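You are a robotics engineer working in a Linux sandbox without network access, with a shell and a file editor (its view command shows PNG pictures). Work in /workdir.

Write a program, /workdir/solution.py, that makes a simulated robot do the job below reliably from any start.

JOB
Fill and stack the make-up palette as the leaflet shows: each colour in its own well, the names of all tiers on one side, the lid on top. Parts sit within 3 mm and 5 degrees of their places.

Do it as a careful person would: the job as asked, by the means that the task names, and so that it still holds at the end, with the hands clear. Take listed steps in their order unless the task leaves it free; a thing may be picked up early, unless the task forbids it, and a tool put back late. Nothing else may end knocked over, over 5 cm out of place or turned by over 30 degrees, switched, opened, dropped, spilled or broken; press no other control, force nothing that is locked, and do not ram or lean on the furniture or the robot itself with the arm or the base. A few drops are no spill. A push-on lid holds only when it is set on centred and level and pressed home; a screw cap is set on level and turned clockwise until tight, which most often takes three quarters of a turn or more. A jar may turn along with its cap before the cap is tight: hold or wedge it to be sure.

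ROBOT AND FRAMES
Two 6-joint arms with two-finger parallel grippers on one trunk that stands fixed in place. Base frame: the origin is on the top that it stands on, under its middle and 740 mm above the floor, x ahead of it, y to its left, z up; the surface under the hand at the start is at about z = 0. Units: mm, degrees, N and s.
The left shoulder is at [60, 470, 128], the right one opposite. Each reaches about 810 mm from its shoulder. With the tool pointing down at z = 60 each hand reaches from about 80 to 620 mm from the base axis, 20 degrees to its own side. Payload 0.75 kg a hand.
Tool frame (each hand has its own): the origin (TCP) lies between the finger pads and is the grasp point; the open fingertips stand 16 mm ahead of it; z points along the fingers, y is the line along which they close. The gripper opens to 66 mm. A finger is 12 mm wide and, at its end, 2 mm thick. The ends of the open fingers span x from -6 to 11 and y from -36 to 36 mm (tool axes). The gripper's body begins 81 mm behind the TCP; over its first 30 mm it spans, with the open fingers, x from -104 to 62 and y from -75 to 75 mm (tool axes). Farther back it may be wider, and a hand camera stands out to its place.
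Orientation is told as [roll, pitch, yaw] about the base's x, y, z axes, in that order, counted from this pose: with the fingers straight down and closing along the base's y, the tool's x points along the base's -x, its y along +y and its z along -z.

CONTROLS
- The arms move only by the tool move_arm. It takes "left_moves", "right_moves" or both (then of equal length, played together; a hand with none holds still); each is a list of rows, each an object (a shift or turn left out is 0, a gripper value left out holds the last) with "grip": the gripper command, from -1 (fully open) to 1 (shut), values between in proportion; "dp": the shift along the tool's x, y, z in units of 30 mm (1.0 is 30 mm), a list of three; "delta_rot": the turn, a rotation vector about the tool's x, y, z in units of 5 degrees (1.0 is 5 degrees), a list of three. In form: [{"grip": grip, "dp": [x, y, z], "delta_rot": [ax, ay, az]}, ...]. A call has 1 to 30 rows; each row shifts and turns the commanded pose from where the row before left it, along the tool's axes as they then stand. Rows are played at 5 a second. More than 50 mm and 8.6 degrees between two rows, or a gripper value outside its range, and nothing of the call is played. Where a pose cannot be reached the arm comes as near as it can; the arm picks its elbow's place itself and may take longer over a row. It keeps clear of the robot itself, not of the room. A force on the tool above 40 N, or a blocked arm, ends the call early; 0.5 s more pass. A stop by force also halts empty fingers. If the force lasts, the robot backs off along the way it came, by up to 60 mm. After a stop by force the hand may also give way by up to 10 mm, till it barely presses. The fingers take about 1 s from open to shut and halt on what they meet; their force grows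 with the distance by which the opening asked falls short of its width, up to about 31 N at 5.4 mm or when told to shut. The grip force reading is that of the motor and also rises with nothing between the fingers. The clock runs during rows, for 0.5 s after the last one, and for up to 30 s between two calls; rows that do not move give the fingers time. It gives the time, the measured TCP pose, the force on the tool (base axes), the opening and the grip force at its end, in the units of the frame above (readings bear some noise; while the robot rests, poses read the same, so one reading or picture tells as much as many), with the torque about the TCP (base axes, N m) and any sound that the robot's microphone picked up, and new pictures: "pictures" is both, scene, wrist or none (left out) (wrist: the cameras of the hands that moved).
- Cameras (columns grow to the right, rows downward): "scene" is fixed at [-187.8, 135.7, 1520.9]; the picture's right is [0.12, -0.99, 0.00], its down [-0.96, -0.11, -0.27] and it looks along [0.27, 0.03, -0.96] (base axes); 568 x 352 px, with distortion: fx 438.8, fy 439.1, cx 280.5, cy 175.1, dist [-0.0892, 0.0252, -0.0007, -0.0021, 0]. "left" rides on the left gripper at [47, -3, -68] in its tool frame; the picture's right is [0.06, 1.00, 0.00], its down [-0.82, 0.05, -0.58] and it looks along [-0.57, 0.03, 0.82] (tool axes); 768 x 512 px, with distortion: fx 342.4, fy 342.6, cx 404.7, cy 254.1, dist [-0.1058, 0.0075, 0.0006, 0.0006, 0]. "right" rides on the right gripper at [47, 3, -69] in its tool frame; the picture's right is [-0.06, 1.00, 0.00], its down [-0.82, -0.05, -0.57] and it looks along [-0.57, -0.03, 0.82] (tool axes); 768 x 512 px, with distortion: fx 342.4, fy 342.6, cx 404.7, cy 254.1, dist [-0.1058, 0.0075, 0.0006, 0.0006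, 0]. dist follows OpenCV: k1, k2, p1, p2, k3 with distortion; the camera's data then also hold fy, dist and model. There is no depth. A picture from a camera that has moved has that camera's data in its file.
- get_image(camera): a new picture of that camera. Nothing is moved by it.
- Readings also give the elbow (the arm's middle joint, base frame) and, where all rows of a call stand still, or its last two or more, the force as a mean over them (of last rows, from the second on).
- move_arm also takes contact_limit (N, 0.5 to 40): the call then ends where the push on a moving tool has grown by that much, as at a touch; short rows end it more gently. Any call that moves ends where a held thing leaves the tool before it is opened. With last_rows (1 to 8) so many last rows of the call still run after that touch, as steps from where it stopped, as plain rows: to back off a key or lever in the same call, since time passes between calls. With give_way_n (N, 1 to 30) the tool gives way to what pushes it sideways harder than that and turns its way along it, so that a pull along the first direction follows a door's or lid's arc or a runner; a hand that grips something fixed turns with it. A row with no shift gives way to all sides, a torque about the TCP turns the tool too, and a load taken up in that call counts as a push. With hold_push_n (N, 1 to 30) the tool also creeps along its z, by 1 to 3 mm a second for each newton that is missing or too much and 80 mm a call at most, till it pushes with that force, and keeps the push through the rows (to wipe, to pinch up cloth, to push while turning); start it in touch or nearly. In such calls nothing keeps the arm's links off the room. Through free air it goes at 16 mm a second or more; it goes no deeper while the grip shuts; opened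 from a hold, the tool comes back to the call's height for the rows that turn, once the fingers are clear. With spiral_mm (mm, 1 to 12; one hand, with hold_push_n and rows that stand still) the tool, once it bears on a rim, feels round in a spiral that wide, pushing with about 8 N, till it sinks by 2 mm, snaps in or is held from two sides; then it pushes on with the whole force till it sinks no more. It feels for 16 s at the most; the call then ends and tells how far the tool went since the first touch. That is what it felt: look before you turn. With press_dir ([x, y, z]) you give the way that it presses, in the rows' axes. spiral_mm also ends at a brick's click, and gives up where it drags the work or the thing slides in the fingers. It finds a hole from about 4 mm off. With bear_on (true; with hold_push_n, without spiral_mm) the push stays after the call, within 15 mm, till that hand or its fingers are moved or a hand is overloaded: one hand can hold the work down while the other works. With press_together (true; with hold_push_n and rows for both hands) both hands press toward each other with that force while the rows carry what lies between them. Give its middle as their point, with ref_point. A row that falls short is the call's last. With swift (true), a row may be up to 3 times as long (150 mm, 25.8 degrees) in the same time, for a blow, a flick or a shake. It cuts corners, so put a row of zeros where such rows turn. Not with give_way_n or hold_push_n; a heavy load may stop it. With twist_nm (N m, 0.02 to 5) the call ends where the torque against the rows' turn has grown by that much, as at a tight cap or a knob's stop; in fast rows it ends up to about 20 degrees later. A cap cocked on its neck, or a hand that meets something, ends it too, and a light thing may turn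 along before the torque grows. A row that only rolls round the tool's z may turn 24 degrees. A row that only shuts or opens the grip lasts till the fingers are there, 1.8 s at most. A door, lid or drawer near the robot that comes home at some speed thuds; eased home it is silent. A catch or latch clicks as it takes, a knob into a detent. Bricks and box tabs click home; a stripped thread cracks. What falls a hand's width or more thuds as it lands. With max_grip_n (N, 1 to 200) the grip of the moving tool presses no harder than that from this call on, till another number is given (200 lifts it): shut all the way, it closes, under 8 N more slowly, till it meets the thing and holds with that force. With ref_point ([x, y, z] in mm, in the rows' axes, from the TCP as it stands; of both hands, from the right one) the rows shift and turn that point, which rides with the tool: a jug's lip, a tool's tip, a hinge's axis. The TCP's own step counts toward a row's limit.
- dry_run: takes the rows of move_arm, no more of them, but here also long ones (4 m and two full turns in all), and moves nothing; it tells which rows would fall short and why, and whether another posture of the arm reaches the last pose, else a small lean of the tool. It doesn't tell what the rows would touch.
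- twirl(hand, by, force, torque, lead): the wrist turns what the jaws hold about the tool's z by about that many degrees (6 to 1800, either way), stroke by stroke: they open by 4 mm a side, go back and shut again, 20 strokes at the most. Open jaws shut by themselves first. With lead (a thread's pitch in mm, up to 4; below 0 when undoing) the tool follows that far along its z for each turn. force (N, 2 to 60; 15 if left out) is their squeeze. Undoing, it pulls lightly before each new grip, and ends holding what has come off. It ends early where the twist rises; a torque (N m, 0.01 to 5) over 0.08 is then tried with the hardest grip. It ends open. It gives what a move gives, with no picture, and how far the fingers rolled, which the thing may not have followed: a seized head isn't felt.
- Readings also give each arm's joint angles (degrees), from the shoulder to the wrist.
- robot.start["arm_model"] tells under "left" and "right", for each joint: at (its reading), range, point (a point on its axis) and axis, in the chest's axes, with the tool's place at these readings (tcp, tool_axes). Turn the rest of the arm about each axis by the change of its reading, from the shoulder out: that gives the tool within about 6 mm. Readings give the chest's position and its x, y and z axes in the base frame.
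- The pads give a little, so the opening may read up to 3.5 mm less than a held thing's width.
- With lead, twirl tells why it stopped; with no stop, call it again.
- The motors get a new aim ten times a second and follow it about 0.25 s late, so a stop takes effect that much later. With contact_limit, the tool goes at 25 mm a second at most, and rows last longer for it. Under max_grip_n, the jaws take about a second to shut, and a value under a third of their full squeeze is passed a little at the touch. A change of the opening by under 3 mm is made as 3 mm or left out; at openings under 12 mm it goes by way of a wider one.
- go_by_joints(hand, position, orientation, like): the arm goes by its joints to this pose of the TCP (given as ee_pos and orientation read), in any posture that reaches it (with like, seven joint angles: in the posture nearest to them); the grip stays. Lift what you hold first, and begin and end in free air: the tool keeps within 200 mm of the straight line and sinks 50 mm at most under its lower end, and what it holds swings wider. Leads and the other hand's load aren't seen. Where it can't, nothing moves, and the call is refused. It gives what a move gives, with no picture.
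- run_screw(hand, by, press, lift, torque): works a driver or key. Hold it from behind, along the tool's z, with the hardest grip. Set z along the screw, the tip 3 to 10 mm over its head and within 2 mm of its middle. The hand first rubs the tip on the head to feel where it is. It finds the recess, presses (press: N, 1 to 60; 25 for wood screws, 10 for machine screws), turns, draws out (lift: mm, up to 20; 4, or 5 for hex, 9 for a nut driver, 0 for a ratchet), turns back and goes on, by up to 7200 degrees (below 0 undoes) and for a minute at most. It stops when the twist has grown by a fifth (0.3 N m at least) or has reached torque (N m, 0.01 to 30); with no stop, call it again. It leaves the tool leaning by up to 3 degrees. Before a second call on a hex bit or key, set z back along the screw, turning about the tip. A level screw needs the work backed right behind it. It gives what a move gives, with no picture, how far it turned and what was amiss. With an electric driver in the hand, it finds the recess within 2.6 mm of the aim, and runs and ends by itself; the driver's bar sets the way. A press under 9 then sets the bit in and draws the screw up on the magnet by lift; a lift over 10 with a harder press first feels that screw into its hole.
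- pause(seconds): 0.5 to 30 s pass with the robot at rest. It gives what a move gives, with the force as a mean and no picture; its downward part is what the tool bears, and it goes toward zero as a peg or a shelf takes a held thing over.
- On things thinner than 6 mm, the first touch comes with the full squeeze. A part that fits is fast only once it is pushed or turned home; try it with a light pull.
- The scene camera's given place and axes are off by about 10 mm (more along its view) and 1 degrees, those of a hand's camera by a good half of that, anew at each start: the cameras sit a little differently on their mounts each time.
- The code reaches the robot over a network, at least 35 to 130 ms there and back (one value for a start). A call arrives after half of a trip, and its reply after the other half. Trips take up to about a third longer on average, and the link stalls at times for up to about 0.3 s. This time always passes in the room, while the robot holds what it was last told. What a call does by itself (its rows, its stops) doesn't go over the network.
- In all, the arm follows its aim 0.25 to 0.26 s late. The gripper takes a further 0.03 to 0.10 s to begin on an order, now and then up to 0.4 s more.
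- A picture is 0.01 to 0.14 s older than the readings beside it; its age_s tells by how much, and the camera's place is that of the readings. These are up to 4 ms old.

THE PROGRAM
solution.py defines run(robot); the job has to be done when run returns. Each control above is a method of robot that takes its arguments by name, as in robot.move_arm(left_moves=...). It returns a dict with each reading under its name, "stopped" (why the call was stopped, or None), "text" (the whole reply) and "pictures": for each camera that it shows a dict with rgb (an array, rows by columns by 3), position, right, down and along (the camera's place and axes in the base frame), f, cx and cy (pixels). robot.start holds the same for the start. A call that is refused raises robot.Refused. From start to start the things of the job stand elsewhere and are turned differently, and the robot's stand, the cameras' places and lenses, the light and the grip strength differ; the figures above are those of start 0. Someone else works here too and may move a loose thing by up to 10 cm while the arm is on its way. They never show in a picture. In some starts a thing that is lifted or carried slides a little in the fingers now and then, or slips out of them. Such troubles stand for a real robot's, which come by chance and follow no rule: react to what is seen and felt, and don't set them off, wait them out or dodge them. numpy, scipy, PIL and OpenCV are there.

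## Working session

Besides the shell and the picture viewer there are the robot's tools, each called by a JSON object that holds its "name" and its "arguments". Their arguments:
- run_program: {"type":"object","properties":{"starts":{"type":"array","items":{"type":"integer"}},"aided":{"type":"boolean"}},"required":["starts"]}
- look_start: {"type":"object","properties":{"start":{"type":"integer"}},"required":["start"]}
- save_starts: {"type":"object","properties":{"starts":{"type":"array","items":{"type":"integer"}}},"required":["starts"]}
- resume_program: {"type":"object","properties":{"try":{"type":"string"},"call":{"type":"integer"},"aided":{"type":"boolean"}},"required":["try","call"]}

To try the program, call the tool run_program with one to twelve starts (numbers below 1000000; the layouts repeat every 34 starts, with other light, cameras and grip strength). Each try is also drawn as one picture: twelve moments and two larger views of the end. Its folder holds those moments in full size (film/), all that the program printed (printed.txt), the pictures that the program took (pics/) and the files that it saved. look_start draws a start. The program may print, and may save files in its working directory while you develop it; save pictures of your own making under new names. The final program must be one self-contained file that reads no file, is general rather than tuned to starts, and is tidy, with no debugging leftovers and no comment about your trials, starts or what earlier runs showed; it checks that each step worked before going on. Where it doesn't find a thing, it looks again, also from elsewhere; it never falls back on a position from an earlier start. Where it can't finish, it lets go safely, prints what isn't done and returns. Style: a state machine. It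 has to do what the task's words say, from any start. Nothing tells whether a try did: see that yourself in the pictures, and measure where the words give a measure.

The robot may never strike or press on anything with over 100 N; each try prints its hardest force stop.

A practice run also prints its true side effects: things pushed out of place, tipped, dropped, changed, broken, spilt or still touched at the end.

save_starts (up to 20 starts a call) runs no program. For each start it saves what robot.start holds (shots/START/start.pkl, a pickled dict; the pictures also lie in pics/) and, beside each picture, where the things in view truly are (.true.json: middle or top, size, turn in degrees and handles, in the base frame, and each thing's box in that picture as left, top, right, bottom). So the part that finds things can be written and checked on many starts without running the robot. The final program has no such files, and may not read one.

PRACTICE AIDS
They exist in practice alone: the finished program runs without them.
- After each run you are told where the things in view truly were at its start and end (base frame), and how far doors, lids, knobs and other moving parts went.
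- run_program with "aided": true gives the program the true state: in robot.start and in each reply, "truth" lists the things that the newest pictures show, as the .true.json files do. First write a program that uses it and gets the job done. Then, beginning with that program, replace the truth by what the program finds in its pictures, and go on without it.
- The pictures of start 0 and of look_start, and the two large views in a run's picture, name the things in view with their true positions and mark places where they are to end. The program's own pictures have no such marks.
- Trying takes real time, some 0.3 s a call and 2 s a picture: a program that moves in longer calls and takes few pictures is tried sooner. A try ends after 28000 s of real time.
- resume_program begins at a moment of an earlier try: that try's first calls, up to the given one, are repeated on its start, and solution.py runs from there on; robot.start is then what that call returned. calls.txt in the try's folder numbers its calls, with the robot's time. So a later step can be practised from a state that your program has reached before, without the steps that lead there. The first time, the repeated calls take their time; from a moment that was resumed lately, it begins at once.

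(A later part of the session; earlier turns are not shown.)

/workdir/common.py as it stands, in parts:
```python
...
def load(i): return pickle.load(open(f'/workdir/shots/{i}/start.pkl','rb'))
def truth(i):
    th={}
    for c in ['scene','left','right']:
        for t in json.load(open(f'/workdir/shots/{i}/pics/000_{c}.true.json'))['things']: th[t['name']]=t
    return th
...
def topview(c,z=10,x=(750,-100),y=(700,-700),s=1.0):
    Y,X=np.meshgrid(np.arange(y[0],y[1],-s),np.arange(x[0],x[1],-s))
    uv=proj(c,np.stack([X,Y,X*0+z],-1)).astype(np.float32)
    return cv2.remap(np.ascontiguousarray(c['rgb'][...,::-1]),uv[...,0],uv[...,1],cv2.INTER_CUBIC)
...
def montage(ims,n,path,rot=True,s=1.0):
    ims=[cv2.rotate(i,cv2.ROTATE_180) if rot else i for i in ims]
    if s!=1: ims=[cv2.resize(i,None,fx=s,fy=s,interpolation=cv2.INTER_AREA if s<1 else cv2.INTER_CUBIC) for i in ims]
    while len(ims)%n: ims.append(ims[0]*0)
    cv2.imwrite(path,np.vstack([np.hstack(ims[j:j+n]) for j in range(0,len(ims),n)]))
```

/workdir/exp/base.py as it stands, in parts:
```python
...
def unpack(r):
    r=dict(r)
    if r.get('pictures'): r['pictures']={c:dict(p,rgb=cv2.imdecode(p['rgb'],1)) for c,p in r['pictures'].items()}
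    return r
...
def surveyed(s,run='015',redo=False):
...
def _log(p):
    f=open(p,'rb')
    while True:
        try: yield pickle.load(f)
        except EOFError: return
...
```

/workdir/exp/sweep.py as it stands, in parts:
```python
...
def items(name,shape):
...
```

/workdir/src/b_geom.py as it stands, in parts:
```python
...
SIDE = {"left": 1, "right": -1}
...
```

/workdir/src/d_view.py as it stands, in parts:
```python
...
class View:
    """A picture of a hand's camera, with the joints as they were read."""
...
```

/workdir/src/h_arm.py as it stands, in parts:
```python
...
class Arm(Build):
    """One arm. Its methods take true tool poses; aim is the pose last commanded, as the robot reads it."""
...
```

```bash
cd /workdir; ls exp; cat exp/devtail.py exp/base.py exp/xs.py; echo ------; cat exp/t21.py; echo ------; cat exp/t22.py
```

```text
base.py
calib.py
calib2.py
colours.py
devtail.py
fing.py
fing2.py
geom.py
kin.py
lib.py
pans.py
plt.py
rect.py
settle_eval.py
sweep.py
t1.py
t10.py
t11.py
t12.py
t13.py
t14.py
t15.py
t16.py
t17.py
t18.py
t19.py
t2.py
t20.py
t21.py
t22.py
t23.py
t24.py
t25.py
t3.py
t4.py
t5.py
t6.py
t7.py
t8.py
t9.py
truecam.py
x1.py
x2.py
x3.py
x4.py
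x5.py
x6.py
xc.py
xs.py

# ===== development harness =====
import pickle as _pickle, sys as _sys, time as _time, traceback as _tb
class _Rec:
    def __init__(s,robot):
        s._r=robot; s.start=robot.start; s.Refused=robot.Refused; s.f=open('log.pk','wb'); s.n=0; s.put('start',{},robot.start)
    def put(s,name,k,r):
        d=dict(r); s.last=r
        if d.get('pictures'): d['pictures']={c:dict(p,rgb=cv2.imencode('.png',p['rgb'])[1]) for c,p in d['pictures'].items()}
        _pickle.dump((name,k,d),s.f); s.f.flush()
    def __getattr__(s,name):
        def call(**k):
            try: r=getattr(s._r,name)(**k)
            except s.Refused as e: s.put(name,k,{'refused':str(e)}); s.n+=1; print('  REFUSED',name,e); raise
            s.n+=1; s.put(name,k,r)
            if r.get('stopped'): print('  STOPPED',s.n,r['stopped'])
            return r
        return call
def _tname(n): return n.replace(' eyeshadow','').replace('palette base','base').replace('palette ','').replace('blush pan','blush')
def _truth(r): return {_tname(t['name']):t for t in r.get('truth',[])}
_run=run
def run(robot):
    np.set_printoptions(precision=2,suppress=True,linewidth=200)
    old=_sys.stdout; _sys.stdout=open('out.txt','w',buffering=1); t0=_time.time(); rec=_Rec(robot); globals()['REC']=rec
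    try: _run(rec)
    except Exception: _tb.print_exc(file=_sys.stdout); print(_tb.format_exc()[-600:],file=old)
    _sys.stdout=old; print('calls',rec.n,'real',round(_time.time()-t0)); print(open('out.txt').read()[-250:])
import sys,time,glob; sys.path.insert(0,'/workdir')
from common import load,truth,pickle,montage,bgr,json
for f in sorted(glob.glob('/workdir/src/[a-y]_*.py')): exec(compile(open(f).read(),f,'exec'))
np.set_printoptions(precision=2,suppress=True,linewidth=200)
def tname(n): return n.replace(' eyeshadow','').replace('palette base','base').replace('palette ','').replace('blush pan','blush')
def tpose(t): return level(t['centre'][0],t['centre'][1],t['foot_top_z'][0],t['yaw'])
class FakeArm:
    def __init__(s,h,start):
        s.hand=h; s.offsets=np.zeros(6); s.mount=inv(read_tool(start,h))@read_camera(start['pictures'][h]); s.mount[:3,3]=47,-3*SIDE[h],-68
import __main__
for _n in ("View","Build"): setattr(__main__,_n,globals()[_n])
def show(v,g=0.8): return (255*(np.ascontiguousarray(v.rgb[...,::-1])/255.)**g).astype(np.uint8)
def calviews(k):
    V=pickle.load(open(f'/workdir/v/cal{k}.pkl','rb'))
    for v in V: v.rgb=v.rgb.astype(np.float32); v.tint=v.tint.astype(np.float32); v.update()
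    return V
def readlog(run):
    f=open(glob.glob(f'/workdir/runs/{run}*/log.pk')[0],'rb'); L=[]
    while True:
        try: L.append(pickle.load(f))
        except EOFError: return L
def unpack(r):
    r=dict(r)
    if r.get('pictures'): r['pictures']={c:dict(p,rgb=cv2.imdecode(p['rgb'],1)) for c,p in r['pictures'].items()}
    return r
import os
def surveyed(s,run='015',redo=False):
    L=readlog(f'{run}_start{s}'+'/'*0) if False else [x for x in _log(f'/workdir/runs/{run}_start{s}/log.pk')]
    class R: start=unpack(L[0][2])
    arms={h:Arm(R,h) for h in SIDE}; views=[]; T=dict(truth(s%34)); T={tname(n):t for n,t in T.items()}
    for n,k,r in L[1:]:
        for t in r.get('truth',[]): T[tname(t['name'])]=t
        for h in r.get('pictures') or (): 
            if h in SIDE: views.append(View(arms[h],unpack(r)))
    f=f'/workdir/v/err{s}.pkl'
    if os.path.exists(f) and not redo:
        for h,e in pickle.load(open(f,'rb')).items(): arms[h].adopt(e)
        for v in views: v.update()
    else:
        fingers=[]
        for a in arms.values():
            V=[v for v in views if v.arm is a]; F=max((FingerOutline(v) for v in V[:4]),key=lambda f:f.quality); e=a.errors; e[6:12]=F.change; a.adopt(e); fingers.append(F)
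        for v in views: v.update()
        e=calibrate(list(arms.values()),fingers,views)
        for (h,a),F in zip(arms.items(),fingers): print(s,h,len(e[h]),np.percentile(e[h],[50,90,100]),'F',F.quality.round(2),np.sqrt((F.misfit(a.errors[6:12])**2).mean()).round(2),a.errors)
        pickle.dump({h:a.errors for h,a in arms.items()},open(f,'wb'))
    return arms,views,T
def _log(p):
    f=open(p,'rb')
    while True:
        try: yield pickle.load(f)
        except EOFError: return
STARTS=[3,6,7,8,10,11,12,13]
def top(views,T,z,hx,hy,s=4):
    X,Y=np.meshgrid(np.arange(-hx,hx,1/s),np.arange(hy,-hy,-1/s)); P=carry(T,np.stack([X,Y,X*0+z],-1))
    return [(sample(v.rgb,v.project(P))[...,::-1]*(0.3+0.7*v.shows(v.project(P))[...,None])).astype(np.uint8) for v in views]
SURVEY=[(-25, 380, 250, 80, -20, 0), (-35, 330, 120, 50, 0, 0), (-75, 250, 240, 110, 20, 0), (-60, 520, 110, 100, 0, 0), (-75, 520, 260, 80, 20, -10), (-55, 580, 220, 20, -20, 0), (-55, 480, 110, -20, 0, 0), (-65, 580, 190, -40, -20, 5), (-45, 380, 110, -120, 0, 0), (-65, 580, 180, -100, 20, 10), (-35, 580, 220, -150, 20, 0), (-10, 510, 290, -150, 20, -15), (-10, 240, 220, -120, 20, 0), (-25, 410, 240, -40, 20, 5), (-35, 240, 250, -20, 20, 10), (15, 240, 220, -80, -20, 0)]
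def survey_pose(hand,heading,radius,z,spin,pitch,roll):
    s=SIDE[hand]; p=carry(shift(*shoulder(hand)[:2])@rot(2,s*heading),[radius,0,z]); return tool_pose(p,s*(heading+spin),pitch,s*roll)
def setup(robot):
    arms={h:Arm(robot,h) for h in SIDE}; views=[]; fingers=[]
    for a in arms.values():
        a.anchor(); a.go(survey_pose(a.hand,10,260,260,0,0,0))
    for a in arms.values():
        V=[]
        for s in SURVEY:
            T=survey_pose(a.hand,*s); V.append(a.go(T,picture=True))
        a.go(survey_pose(a.hand,10,260,260,0,0,0))
        F=max((FingerOutline(v) for v in V[:3]),key=lambda f:f.quality); e=a.errors; e[6:12]=F.change; a.adopt(e); fingers.append(F)
        for v in V: v.update()
        views+=V
    e=calibrate(list(arms.values()),fingers,views)
    for h,a in arms.items(): print(h,len(e[h]),np.percentile(e[h],[50,90,100]),a.errors)
    pans={}
    for v in views:
        for n,p in pans_in(v): pans.setdefault(n,[]).append(p)
    poses={n:min(P,key=lambda p:sum(min(length(p[:3,3]-q[:3,3]),10) for q in P)) for n,P in pans.items()}
    poses={n:level(*p[:2,3],0,yaw_of(p)) for n,p in poses.items()}
    chart=Map(views,20)
    for n in ('base','pink tier','teal tier','white tier','lid'):
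        sc,x,y,yaw=find_slab(chart,n); T=level(x,y,0,yaw); W=sorted(views,key=lambda v:length(v.camera[:3,3]-T[:3,3]))[:8]
        poses[n],q,d=fit_slab(W,PALETTE[n][0],T); print(n,sc,q,poses[n][:2,3],yaw_of(poses[n]))
    print({n:len(P) for n,P in pans.items()})
    return arms,poses,views
------
from base import *
from scipy.optimize import minimize
A=pickle.load(open('../v/apps.pkl','rb'))
def outline(a,b,mid,hz,r,cx,eye,step=3):
    p,n=ring(a,b,r,mid,cx,step); lean=((eye-p)*n).sum(1,keepdims=True)/(eye[2]-mid)
    return p-r*n+r*(n-lean*[0,0,1])/np.hypot(1,lean)-np.sign(lean)*[0,0,hz-r],n,lean[:,0]
def edges(d,eye):
    hl,hw,h,hr,end,tw,zc,th,tr=d
    p,n,l=outline(hl,hw,h/2,h/2,hr,0,eye); k=(np.abs(n[:,0])<0.5)|(l<-0.1); P,N=[p[k]],[n[k]]
    for s in (-1,1):
        p,n,l=outline(12,tw,zc,th,tr,s*(end-12),eye); k=np.abs(p[:,0])>27; P.append(p[k]); N.append(n[k])
    return np.vstack(P),np.vstack(N)
I=[]
for s in (3,7,11,12,13):
    arms,views,T=surveyed(s)
    for P in A[s]:
        V=[v for v in views if v.shows(v.project(carry(P,[[-45,0,5],[0,0,5],[45,0,5]]))).all() and length(v.camera[:3,3]-P[:3,3])<300]
        for v in V: v.tint=None; v.g=None; I.append([v,P.copy()])
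    del views
print(len(I))
def score(v,P,d):
    p,n=edges(d,carry(inv(P),v.camera[:3,3])); px,nn=image_normals(v,carry(P,p),np.cross([0,0,1],n)@P[:3,:3].T)
    a,b=sample(v.rgb,px+0.7*nn),sample(v.rgb,px-0.7*nn); return np.sqrt(length(a-b)/np.sqrt(a.mean(1)+b.mean(1))+0.05).mean()
d=np.array([23,6,11,1,40,6,5.5,4,3.])
for it in range(3):
    for e in I:
        o=minimize(lambda x:-score(e[0],e[1]@level(x[0],x[1],0,x[2]),d),np.zeros(3),method='Nelder-Mead',options=dict(initial_simplex=np.vstack([np.zeros(3),np.eye(3)*1.5]),xatol=.03,fatol=1e-3)); e[1]=e[1]@level(o.x[0],o.x[1],0,o.x[2])
    o=minimize(lambda x:-sum(score(v,P,x) for v,P in I),d,method='Nelder-Mead',options=dict(initial_simplex=d+np.vstack([np.zeros(9),np.eye(9)*0.7]),xatol=.05,fatol=1e-2,maxfev=400)); d=o.x; print(d,-o.fun/len(I))
ims=[]
for v,P in sorted(I,key=lambda e:length(e[0].camera[:3,3]-e[1][:3,3]))[:8]:
    c=v.project(P[:3,3]); im=cv2.resize(cv2.getRectSubPix(show(v),(161,121),tuple(map(float,c))),None,fx=3,fy=3,interpolation=cv2.INTER_CUBIC)
    for q in (v.project(carry(P,edges(d,carry(inv(P),v.camera[:3,3]))[0]))-c+[80,60])*3+1: cv2.circle(im,tuple(map(int,np.round(q))),1,(0,255,0),-1)
    ims.append(im)
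montage(ims,4,'../v/m.png',rot=False,s=0.8)
------
from base import *
rows=[]
for s in STARTS[:5]:
    arms,views,T=surveyed(s); ch=Map(views,20)
    for n in ('base','pink tier','teal tier','white tier'):
        sc,x,y,yaw=find_slab(ch,n); P=level(x,y,0,yaw); W=sorted(views,key=lambda v:length(v.camera[:3,3]-P[:3,3]))[:10]
        P,q,d=fit_slab(W,PALETTE[n][0],P)
        if n in T and abs(wrap(T[n]['yaw']-yaw_of(P)))>90: P=P@rot(2,180)
        row=[]
        for side in (0,180):
            F=P@rot(2,side); X,Z=np.meshgrid(np.arange(-70,70,.5),np.arange(18,-2,-.5)); pts=carry(F,np.stack([X,X*0-27,Z],-1)); C=[]
            for v in views:
                e=carry(inv(F),v.camera[:3,3])-[0,-27,8]; px=v.project(pts)
                if v.shows(px[:,60:-60]).mean()>0.95: C.append((-e[1]/length(e)*342/length(e),sample(v.rgb,px)))
            C.sort(key=lambda c:-c[0])
            for r,im in (C+[(0,np.zeros((40,280,3)))]*3)[:3]:
                im=(255*(im[...,::-1]/255)**0.7).astype(np.uint8).copy(); cv2.putText(im,f'{r:.2f}',(0,12),0,0.45,(0,0,255)); row.append(im)
        rows.append(np.hstack(row))
cv2.imwrite('../v/m2.png',np.vstack(rows))
```

```bash
cd /workdir; cat exp/x2.py; echo -----; cat exp/x4.py; echo -----; cat common.py; ls runs | tail -12; ls runs/015_start3; ls shots | head -50 | tr '\n' ' '
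```

```text
def pick(a,name,P,yaw,tipz=5.0):
    sh=PALETTE[name][0]; G=tool_pose([0,0,tipz+TIP],yaw)@shift(-3.5); at=lambda P:shift(*P[:2,3],z0)@G; z0=P[2,3]
    v1=a.go(up(at(P),55),picture=True,opening=sh.size[1]+18)
    P,q=fit_face([v1],sh,P,(3,3,.01,3,3,5),reach=4); P=level(*P[:2,3],z0,yaw_of(P))
    a.go(up(at(P),12)); n0=REC.n; ok=a.settle(at(P),aside=0.8,above=0.7,askew=2); v2=a.look()
    P2,q2=fit_face([v1,v2],sh,P,(2,2,1,.01,.01,3)); print(' pick q',q,q2,'iters',REC.n-n0,'miss',*a.miss(at(P)),'2view',P2[:3,3]-P[:3,3],'grow',fit_face.grow)
    v3=a.grip(0,force=12,picture=True); P3,q3=fit_face([v3],sh,P2,(2,2,.01,.01,.01,3),reach=3); H=inv(v3.tool)@P3
    print(' closed',a.opening,a.reply[a.hand+'_grasp_force'],'q',q3,'moved',six(inv(v3.tool)@P3)[:3]-six(inv(v3.tool)@P2)[:3],'H',H[:3,3],'grow',fit_face.grow,'call',REC.n)
    a.go(up(a.tool,50)); return H
def place(a,name,H,T,tname,well,yaw,off,filled=()):
    sh=PALETTE[name][0]; ts=PALETTE[tname][0]
    def target(T):
        seat=T@shift(well,0,SHOULDER); R=tool_pose([0,0,0],yaw); return shift(*(seat[:3,3]+carry(R,[*off,0])-carry(R,H[:3,3])))@R
    a.go(up(target(T),50),up(target(T),16))
    for hover in (10,6):
        a.settle(up(target(T),hover),aside=1 if hover>6 else .4,above=1,askew=1.5); v=a.look()
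        T,q,d=fit_slab([v],ts,T,reach=4,spread=(.7,.01,.01),screens=[(sh,v.tool@H)],filled=filled)
        Pn,qq=fit_face([v],sh,v.tool@H,(1,1,.01,3,3,3)); print(' hover',hover,'T',T[:3,3],yaw_of(T).round(2),q.round(2),d[:3],'held',six(inv(v.tool@H)@Pn),qq,'grow',round(fit_face.grow,2),'call',REC.n)
    n0=REC.n; a.settle(up(target(T),5.5),aside=.3,askew=1.5); print(' settle',REC.n-n0,a.miss(target(T))[0]); zs=[]
    for i in range(8):
        m,_=a.miss(target(T)); a.steer([*m[:2]*0.7,-2]); zs.append(a.miss(target(T))[0])
        if zs[-1][2]>-0.7 or (len(zs)>2 and zs[-1][2]-zs[-3][2]<0.6): break
    print(' down',*zs,'F',a.reply[a.hand+'_contact_force'])
    v=a.look(); Pn,qq=fit_face([v],sh,v.tool@H,(1,1,.01,3,3,3)); print(' held',six(inv(v.tool@H)@Pn),tr(a,name))
    a.grip(sh.size[1]+8); v=a.go(up(a.tool,35),picture=True); T2,q,d=fit_slab([v],ts,T,reach=3,spread=(.7,.01,.01),filled=(well,*filled),screens=[(sh,T@shift(well,0,SHOULDER))])
    Pn,qq=fit_face([v],sh,T2@shift(well,0,SHOULDER),(2,2,.01,5,5,3),reach=3)
    print(' RESULT off',off,tr(a,name),'tier moved',six(inv(T)@T2)[[0,1,5]],'seen',six(inv(T2@shift(well,0,SHOULDER))@Pn),qq,'call',REC.n)
    return T2,Pn
def run(robot):
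    arms,true=quick(robot); a=arms['left']; a.go(tool_pose([300,200,200],0),picture=True); tr(a)
    T=true('teal tier'); name='cream pan'; P=true(name)
    for k,off in enumerate([(0,0),(1,0),(-1,0),(0,1),(1.7,0),(-1.7,0),(0,1.7),(2.5,0),(0,2.5)]):
        print('trial',off); H=pick(a,name,P,0); T,P=place(a,name,H,T,'teal tier',EYES.wells[(k*2)%5],0,off)
        P=level(*P[:2,3],TRUTH[name]['centre'][2]-5.5,0)
-----
def six(T): return np.r_[T[:3,3],turn_of(T)]
def up(T,dz): return shift(z=dz)@T
def flat(P,z): return level(*P[:2,3],z,yaw_of(P))
def pick(a,name,P,yaw,tipz=5.0):
    sh=PALETTE[name][0]; G=tool_pose([0,0,tipz+TIP],yaw)@shift(-3.5); z0=P[2,3]
    v1=a.go(up(P@G,90),up(P@G,50),picture=True,opening=66); print(' go miss',*a.miss(up(P@G,50)))
    P,q,d=fit_slab([v1],sh,P,reach=6,spread=(1,.01,.01)); P1=P
    a.go(up(P@G,22)); n0=REC.n; ok=a.settle(up(P@G,20),1,1.5); a.steer([0,0,a.miss(P@G)[0][2]],rows=2)
    print(' pick q',q,d,'z',P[2,3]-z0,'iters',REC.n-n0,'miss',*a.miss(P@G))
    v3=a.grip(0,force=20,picture=True); P3,q3,d3=fit_slab([v3],sh,v3.tool@shift(0,-carry(inv(v3.tool),P[:3,3])[1])@inv(v3.tool)@P,reach=4,spread=(1,1,1)); H=inv(v3.tool)@P3
    print(' closed',a.opening,a.reply[a.hand+'_grasp_force'],'q',q3,d3,'H',six(G@H),'call',REC.n)
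    v=a.go(up(a.tool,50),picture=True); P4,q,d=fit_slab([v],sh,v.tool@H,reach=3,spread=(1,1,1)); H=inv(v.tool)@P4; print(' lifted H',six(G@H),q,d); return H
def place(a,name,H,T,tname,off):
    sh=PALETTE[name][0]; ts=PALETTE[tname][0]
    def target(T): return T@level(off[0],off[1],SHOULDER,off[2])@inv(H)
    V=[]
    for side in (-1,1):
        v=a.go(up(target(T),60)@shift(60,side*60),up(target(T),30)@shift(60,side*60),picture=True); V.append(v)
        T1,q,d=fit_slab([v],ts,T,reach=5,spread=(.7,.01,.01),screens=[(sh,v.tool@H)]); print(' side',six(inv(T)@T1),q,d)
    T=T1
    a.go(up(target(T),35),up(target(T),13)); n0=REC.n; a.settle(up(target(T),10),.5,.5); print(' settle',REC.n-n0,*a.miss(target(T)))
    a.steer([0,0,a.miss(target(T))[0][2]-1.5],rows=4); zs=[np.r_[a.miss(target(T))]]
    for i in range(3):
        if zs[-1][2]>-0.7: break
        m,_=a.miss(target(T)); a.steer([*m[:2]*0.5,-2]); zs.append(np.r_[a.miss(target(T))])
    print(' down',*zs,'F',a.reply[a.hand+'_contact_force'],sep='\n   ')
    a.grip(66); v=a.go(up(a.tool,45),picture=True); P,q,d=fit_slab([v],sh,T@shift(z=SHOULDER),reach=5,spread=(3,2,2))
    print(' RESULT off',off,tr(a,name,tname),'seen',six(inv(T@shift(z=SHOULDER))@P),q,d,'call',REC.n)
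    return P
def run(robot):
    arms,true=quick(robot); a=arms['left']; a.go(tool_pose([300,200,200],0),picture=True); tr(a)
    T=true('teal tier'); name='pink tier'; P=true(name); P=P@rot(2,180)
    v=a.go(up(T@tool_pose([0,0,38],0),40),picture=True); T,q,d=fit_slab([v],EYES,T,reach=6,spread=(1,.01,.01)); print('T',six(T),q,d)
    P=P@rot(2,180)
    for k,off in enumerate([(0,0,0),(1.5,0,0),(0,1.5,0),(0,0,0.8),(-2.5,0,0),(0,-2.5,0),(0,0,-1.5),(3.5,0,0),(0,3.5,0)]):
        print('trial',off); H=pick(a,name,P,0); P=place(a,name,H,T,'teal tier',off); T=flat(P,0); P=flat(P,P[2,3])
    a.go(up(a.tool,60))
    H=pick(a,'base',true('base')@rot(2,180),0); G=level(270,40,0,-80)@inv(H); a.go(up(G,50),up(G,10)); a.steer([0,0,a.miss(G)[0][2]],rows=3); a.grip(66); a.go(up(a.tool,100),picture=True)
-----
import numpy as np, pickle, json, cv2
from scipy.spatial.transform import Rotation as Rot
R0=np.diag([-1.,1,-1])
def Rof(o): return Rot.from_euler('xyz',o,degrees=True).as_matrix()@R0
def load(i): return pickle.load(open(f'/workdir/shots/{i}/start.pkl','rb'))
def truth(i):
    th={}
    for c in ['scene','left','right']:
        for t in json.load(open(f'/workdir/shots/{i}/pics/000_{c}.true.json'))['things']: th[t['name']]=t
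    return th
np.set_printoptions(precision=3,suppress=True,linewidth=200)
def Kof(c): return np.array([[c['f'],0,c['cx']],[0,c['fy'],c['cy']],[0,0,1.]])
def Rc(c): return np.array([c['right'],c['down'],c['along']]).T
def proj(c,P):
    P=np.asarray(P,float); Q=(P.reshape(-1,3)-c['position'])@Rc(c)
    return cv2.projectPoints(Q,np.zeros(3),np.zeros(3),Kof(c),np.array(c['dist']))[0].reshape(P.shape[:-1]+(2,))
def topview(c,z=10,x=(750,-100),y=(700,-700),s=1.0):
    Y,X=np.meshgrid(np.arange(y[0],y[1],-s),np.arange(x[0],x[1],-s))
    uv=proj(c,np.stack([X,Y,X*0+z],-1)).astype(np.float32)
    return cv2.remap(np.ascontiguousarray(c['rgb'][...,::-1]),uv[...,0],uv[...,1],cv2.INTER_CUBIC)
def pic(l): return l['pictures'][l['hand']]
def bgr(c): return np.ascontiguousarray(c['rgb'][...,::-1])
def montage(ims,n,path,rot=True,s=1.0):
    ims=[cv2.rotate(i,cv2.ROTATE_180) if rot else i for i in ims]
    if s!=1: ims=[cv2.resize(i,None,fx=s,fy=s,interpolation=cv2.INTER_AREA if s<1 else cv2.INTER_CUBIC) for i in ims]
    while len(ims)%n: ims.append(ims[0]*0)
    cv2.imwrite(path,np.vstack([np.hstack(ims[j:j+n]) for j in range(0,len(ims),n)]))
012_start5
012_start9
013_start2
014_start5
015_start10
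015_start11
015_start12
015_start13
015_start3
015_start6
015_start7
015_start8
calls.txt
film
film.png
log.pk
out.txt
pics
printed.txt
solution.py
0 1 10 11 12 13 14 15 16 17 18 19 2 20 21 22 23 24 25 26 27 28 29 3 30 31 32 33 4 5 6 7 8 9 
```

View /workdir/start0/pics/000_scene.png

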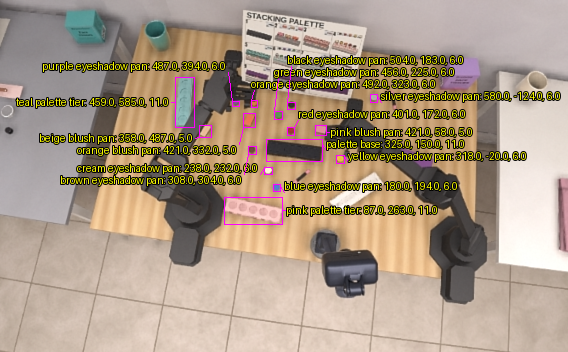

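```bash
cd /workdir; cat > /tmp/m.py <<'E'
import sys; sys.path.insert(0,'/workdir')
from common import *
ims=[]
for i in range(0,34):
    c=load(i)['pictures']['scene']; ims.append(topview(c,10,(800,-150),(780,-700),3.6))
montage(ims[:20],4,'v/m.png',rot=False); montage(ims[20:],4,'v/m2.png',rot=False)
print(ims[0].shape); print(list(truth(3).items())[:2]); print(set(n for i in range(34) for n in truth(i)))
E
python /tmp/m.py
```

```text
(264, 412, 3)
[('palette base', {'name': 'palette base', 'centre': [221.0, 118.0, 11.0], 'size': [200.0, 54.0, 21.0], 'yaw': -5.0, 'tilt': 0, 'foot_top_z': [0.0, 21.0]}), ('pink blush pan', {'name': 'pink blush pan', 'centre': [350.0, 35.0, 5.0], 'size': [48.0, 30.0, 11.0], 'yaw': 27.0, 'tilt': 0, 'foot_top_z': [0.0, 11.0]})]
{'brown eyeshadow pan', 'yellow eyeshadow pan', 'beige blush pan', 'cream eyeshadow pan', 'pink palette tier', 'palette base', 'teal palette tier', 'red eyeshadow pan', 'blue eyeshadow pan', 'black eyeshadow pan', 'orange eyeshadow pan', 'purple eyeshadow pan', 'white palette tier', 'silver eyeshadow pan', 'orange blush pan', 'pink blush pan', 'green eyeshadow pan'}
```

View /workdir/v/m.png

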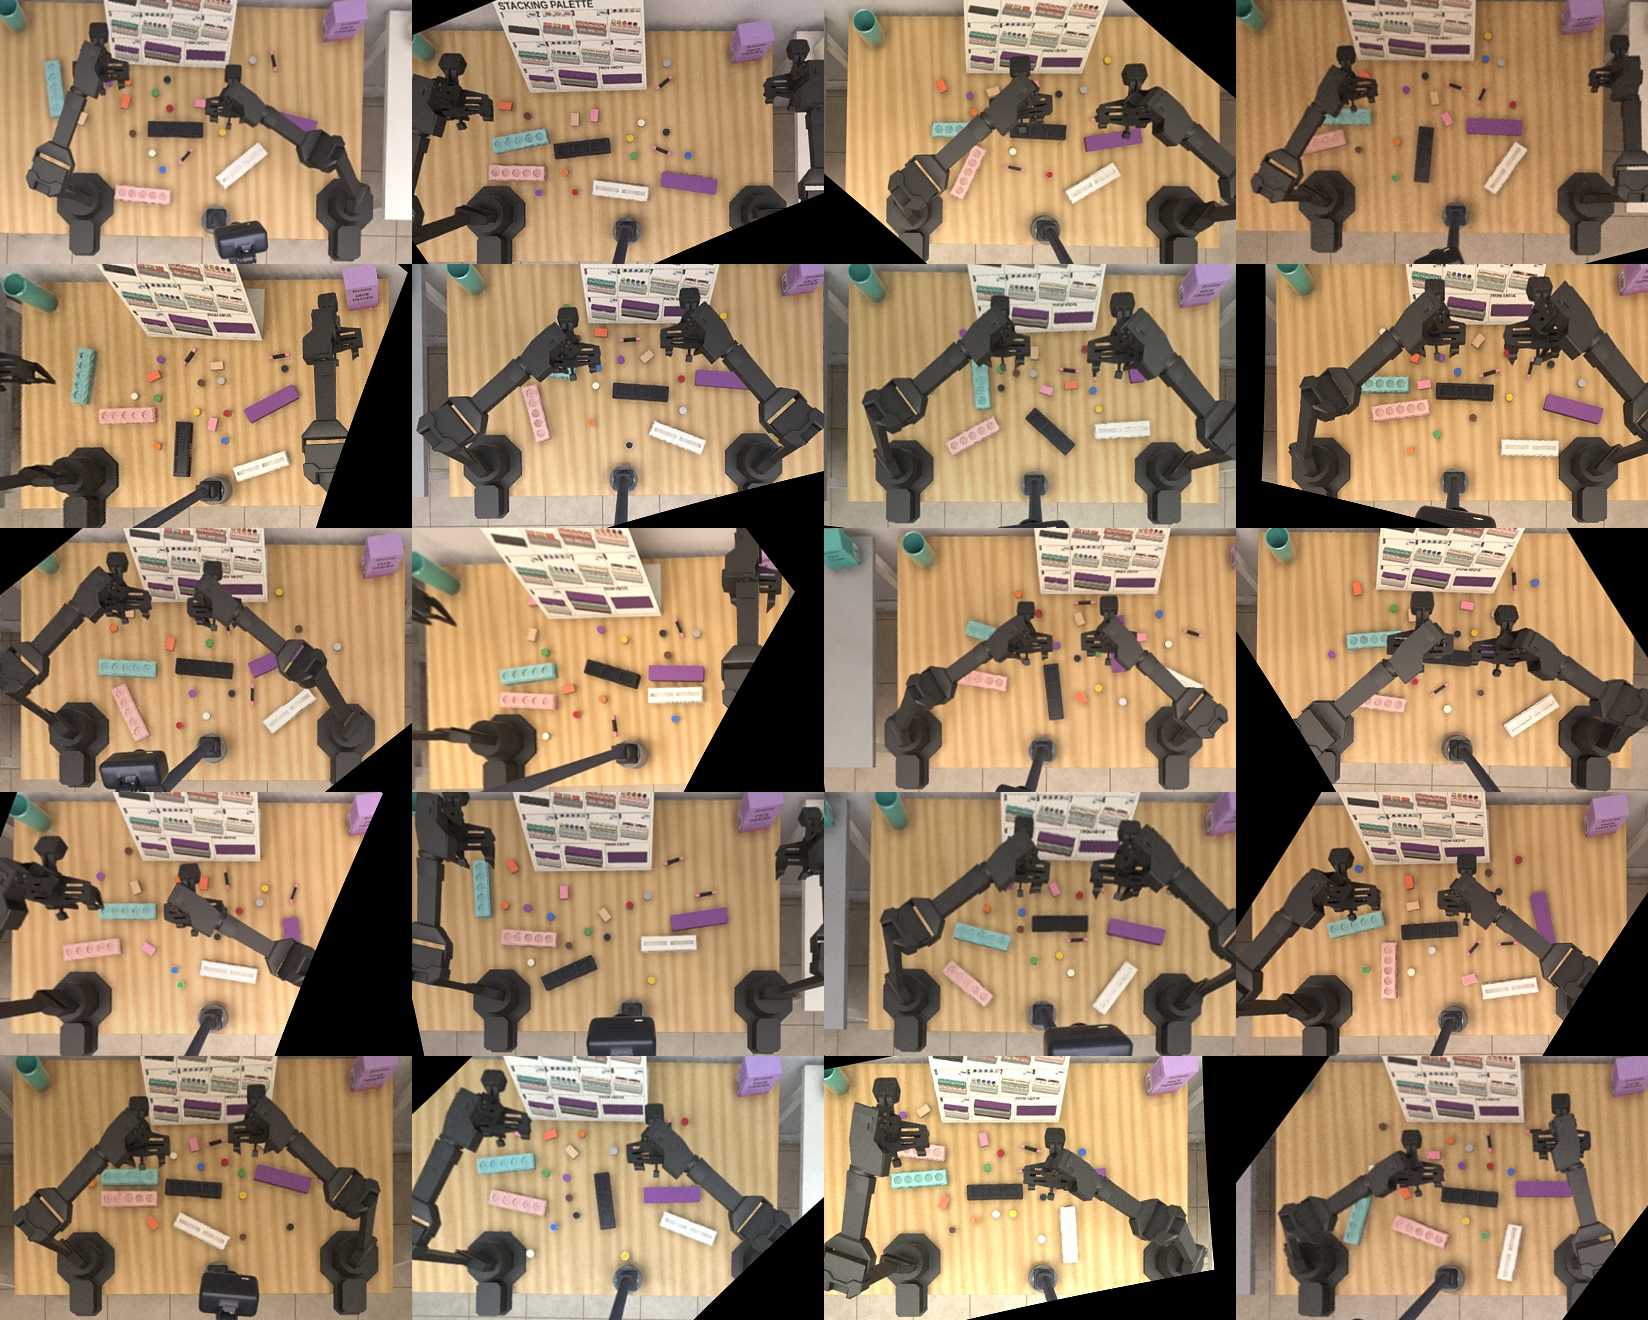

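```bash
cd /workdir/exp; cat t20.py; cat > t26.py <<'E'
from base import *
for s in (3,7,11):
    arms,views,T=surveyed(s)
    for h in SIDE:
        R=[]
        for v in views:
            if v.arm.hand!=h: continue
            logs=np.log(v.rgb+4); t=np.dstack([logs.mean(2), logs[..., 0] - logs[..., 1], logs[..., 1] - logs[..., 2]])
            R.append((t-v.tint)[0,0])
        R=np.array(R); print(s,h,np.median(R,0),R.std(0).round(3),R.min(0),R.max(0))
    del views
import glob
for run in sorted(glob.glob('/workdir/runs/01[0-4]*')): print(run,len(open(run+'/calls.txt').readlines()))
E
timeout 500 python t26.py
```

```text
from base import *
ims=[]; A={}
for s in STARTS:
    arms,views,T=surveyed(s); ch=Map(views,5); m=np.uint8(ch.votes(is_wood)<-0.3); A[s]=[]
    for c in cv2.findContours(m,cv2.RETR_LIST,cv2.CHAIN_APPROX_NONE)[0]:
        mid,(a,b),yaw=cv2.minAreaRect(np.float32(c[:,0]*3+ch.low))
        if a<b: a,b,yaw=b,a,yaw+90
        if 65<a<95 and 4<b<20:
            P=level(*mid,0,yaw); A[s].append(P); print(s,np.round(mid),round(a),round(b),round(yaw))
            V=[v for v in views if v.shows(v.project(carry(P,[[-45,0,5],[0,0,5],[45,0,5]]))).all()]; V.sort(key=lambda v:length(v.camera[:3,3]-P[:3,3]))
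            v=V[0]; c=v.project(P[:3,3]); ims.append(cv2.resize(cv2.getRectSubPix(show(v),(200,160),tuple(map(float,c))),None,fx=2,fy=2,interpolation=cv2.INTER_CUBIC))
pickle.dump(A,open('../v/apps.pkl','wb'))
montage(ims[:16],4,'../v/m.png',rot=False)
3 left [4.94 0.26 0.39] [0.05 0.   0.01] [4.86 0.25 0.37] [5.01 0.26 0.41]
3 right [5.01 0.25 0.37] [0.04 0.   0.01] [4.95 0.24 0.36] [5.07 0.25 0.39]
7 left [5.08 0.19 0.35] [0.05 0.   0.01] [4.99 0.18 0.34] [5.15 0.2  0.37]
7 right [5.09 0.24 0.37] [0.05 0.   0.01] [5.   0.23 0.36] [5.21 0.25 0.4 ]
11 left [5.07 0.24 0.36] [0.05 0.   0.01] [4.97 0.24 0.34] [5.16 0.25 0.38]
11 right [4.96 0.21 0.34] [0.05 0.   0.01] [4.87 0.21 0.32] [5.05 0.22 0.36]
/workdir/runs/010_start2 18
/workdir/runs/011_start2 334
/workdir/runs/012_start2 214
/workdir/runs/012_start5 214
/workdir/runs/012_start9 214
/workdir/runs/013_start2 168
/workdir/runs/014_start5 294
```

```bash
cd /workdir/exp; cat > t26.py <<'E'
from base import *
from base import _log
for run in ('011_start2','013_start2','014_start5'):
    L=_log(f'/workdir/runs/{run}/log.pk')
    class R: start=unpack(next(L)[2])
    arms={h:Arm(R,h) for h in SIDE}; out=[]
    for n,k,r in L:
        if 'left' in (r.get('pictures') or ()):
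            v=View(arms['left'],unpack(r))
            logs=np.log(v.rgb+4); t=np.dstack([logs.mean(2), logs[..., 0] - logs[..., 1], logs[..., 1] - logs[..., 2]])
            out.append([*(t-v.tint)[0,0],v.camera[2,3],t[...,0].mean(),t[440:500,20:120,0].mean()])
    out=np.array(out); print(run,len(out)); print(out[::max(1,len(out)//14)])
E
timeout 500 python t26.py
```

```text
011_start2 64
[[  5.02   0.2    0.38 260.8    4.64   3.6 ]
 [  4.95   0.19   0.38 111.74   4.47   4.73]
 [  4.96   0.2    0.38 149.15   4.54   4.11]
 [  4.93   0.19   0.38 109.36   4.47   4.58]
 [  4.96   0.19   0.38 103.27   4.56   4.26]
 [  4.94   0.2    0.38 102.07   4.42   4.66]
 [  4.99   0.2    0.38 102.52   4.48   4.74]
 [  4.93   0.2    0.38 128.23   4.48   4.53]
 [  4.87   0.2    0.39 113.15   4.39   4.55]
 [  4.91   0.2    0.39 145.18   4.49   4.2 ]
 [  4.97   0.19   0.38 110.86   4.49   4.73]
 [  4.97   0.2    0.38 104.81   4.54   4.31]
 [  4.89   0.19   0.38 103.67   4.42   4.59]
 [  4.92   0.19   0.38 103.84   4.45   4.63]
 [  4.99   0.2    0.38 124.77   4.53   4.7 ]
 [  5.04   0.19   0.37 113.24   4.55   4.74]]
013_start2 60
[[  5.02   0.2    0.38 263.79   4.64   3.61]
 [  5.07   0.19   0.37 139.3    4.62   4.  ]
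 [  5.03   0.19   0.36 157.26   4.59   3.41]
 [  4.98   0.2    0.38 137.98   4.58   3.74]
 [  4.98   0.2    0.37 155.33   4.48   3.45]
 [  5.03   0.19   0.36 155.98   4.59   3.41]
 [  4.96   0.2    0.38 141.32   4.55   3.68]
 [  5.06   0.2    0.37 157.32   4.56   3.53]
 [  5.02   0.19   0.37 156.48   4.58   3.4 ]
 [  5.03   0.2    0.37 136.12   4.63   3.82]
 [  4.93   0.2    0.38 155.11   4.43   3.4 ]
 [  5.01   0.19   0.37 155.86   4.57   3.37]
 [  4.93   0.2    0.38 135.39   4.55   3.71]
 [  5.06   0.2    0.37 158.21   4.57   3.51]
 [  5.13   0.19   0.37 138.63   4.59   3.61]]
014_start5 0
[]
```

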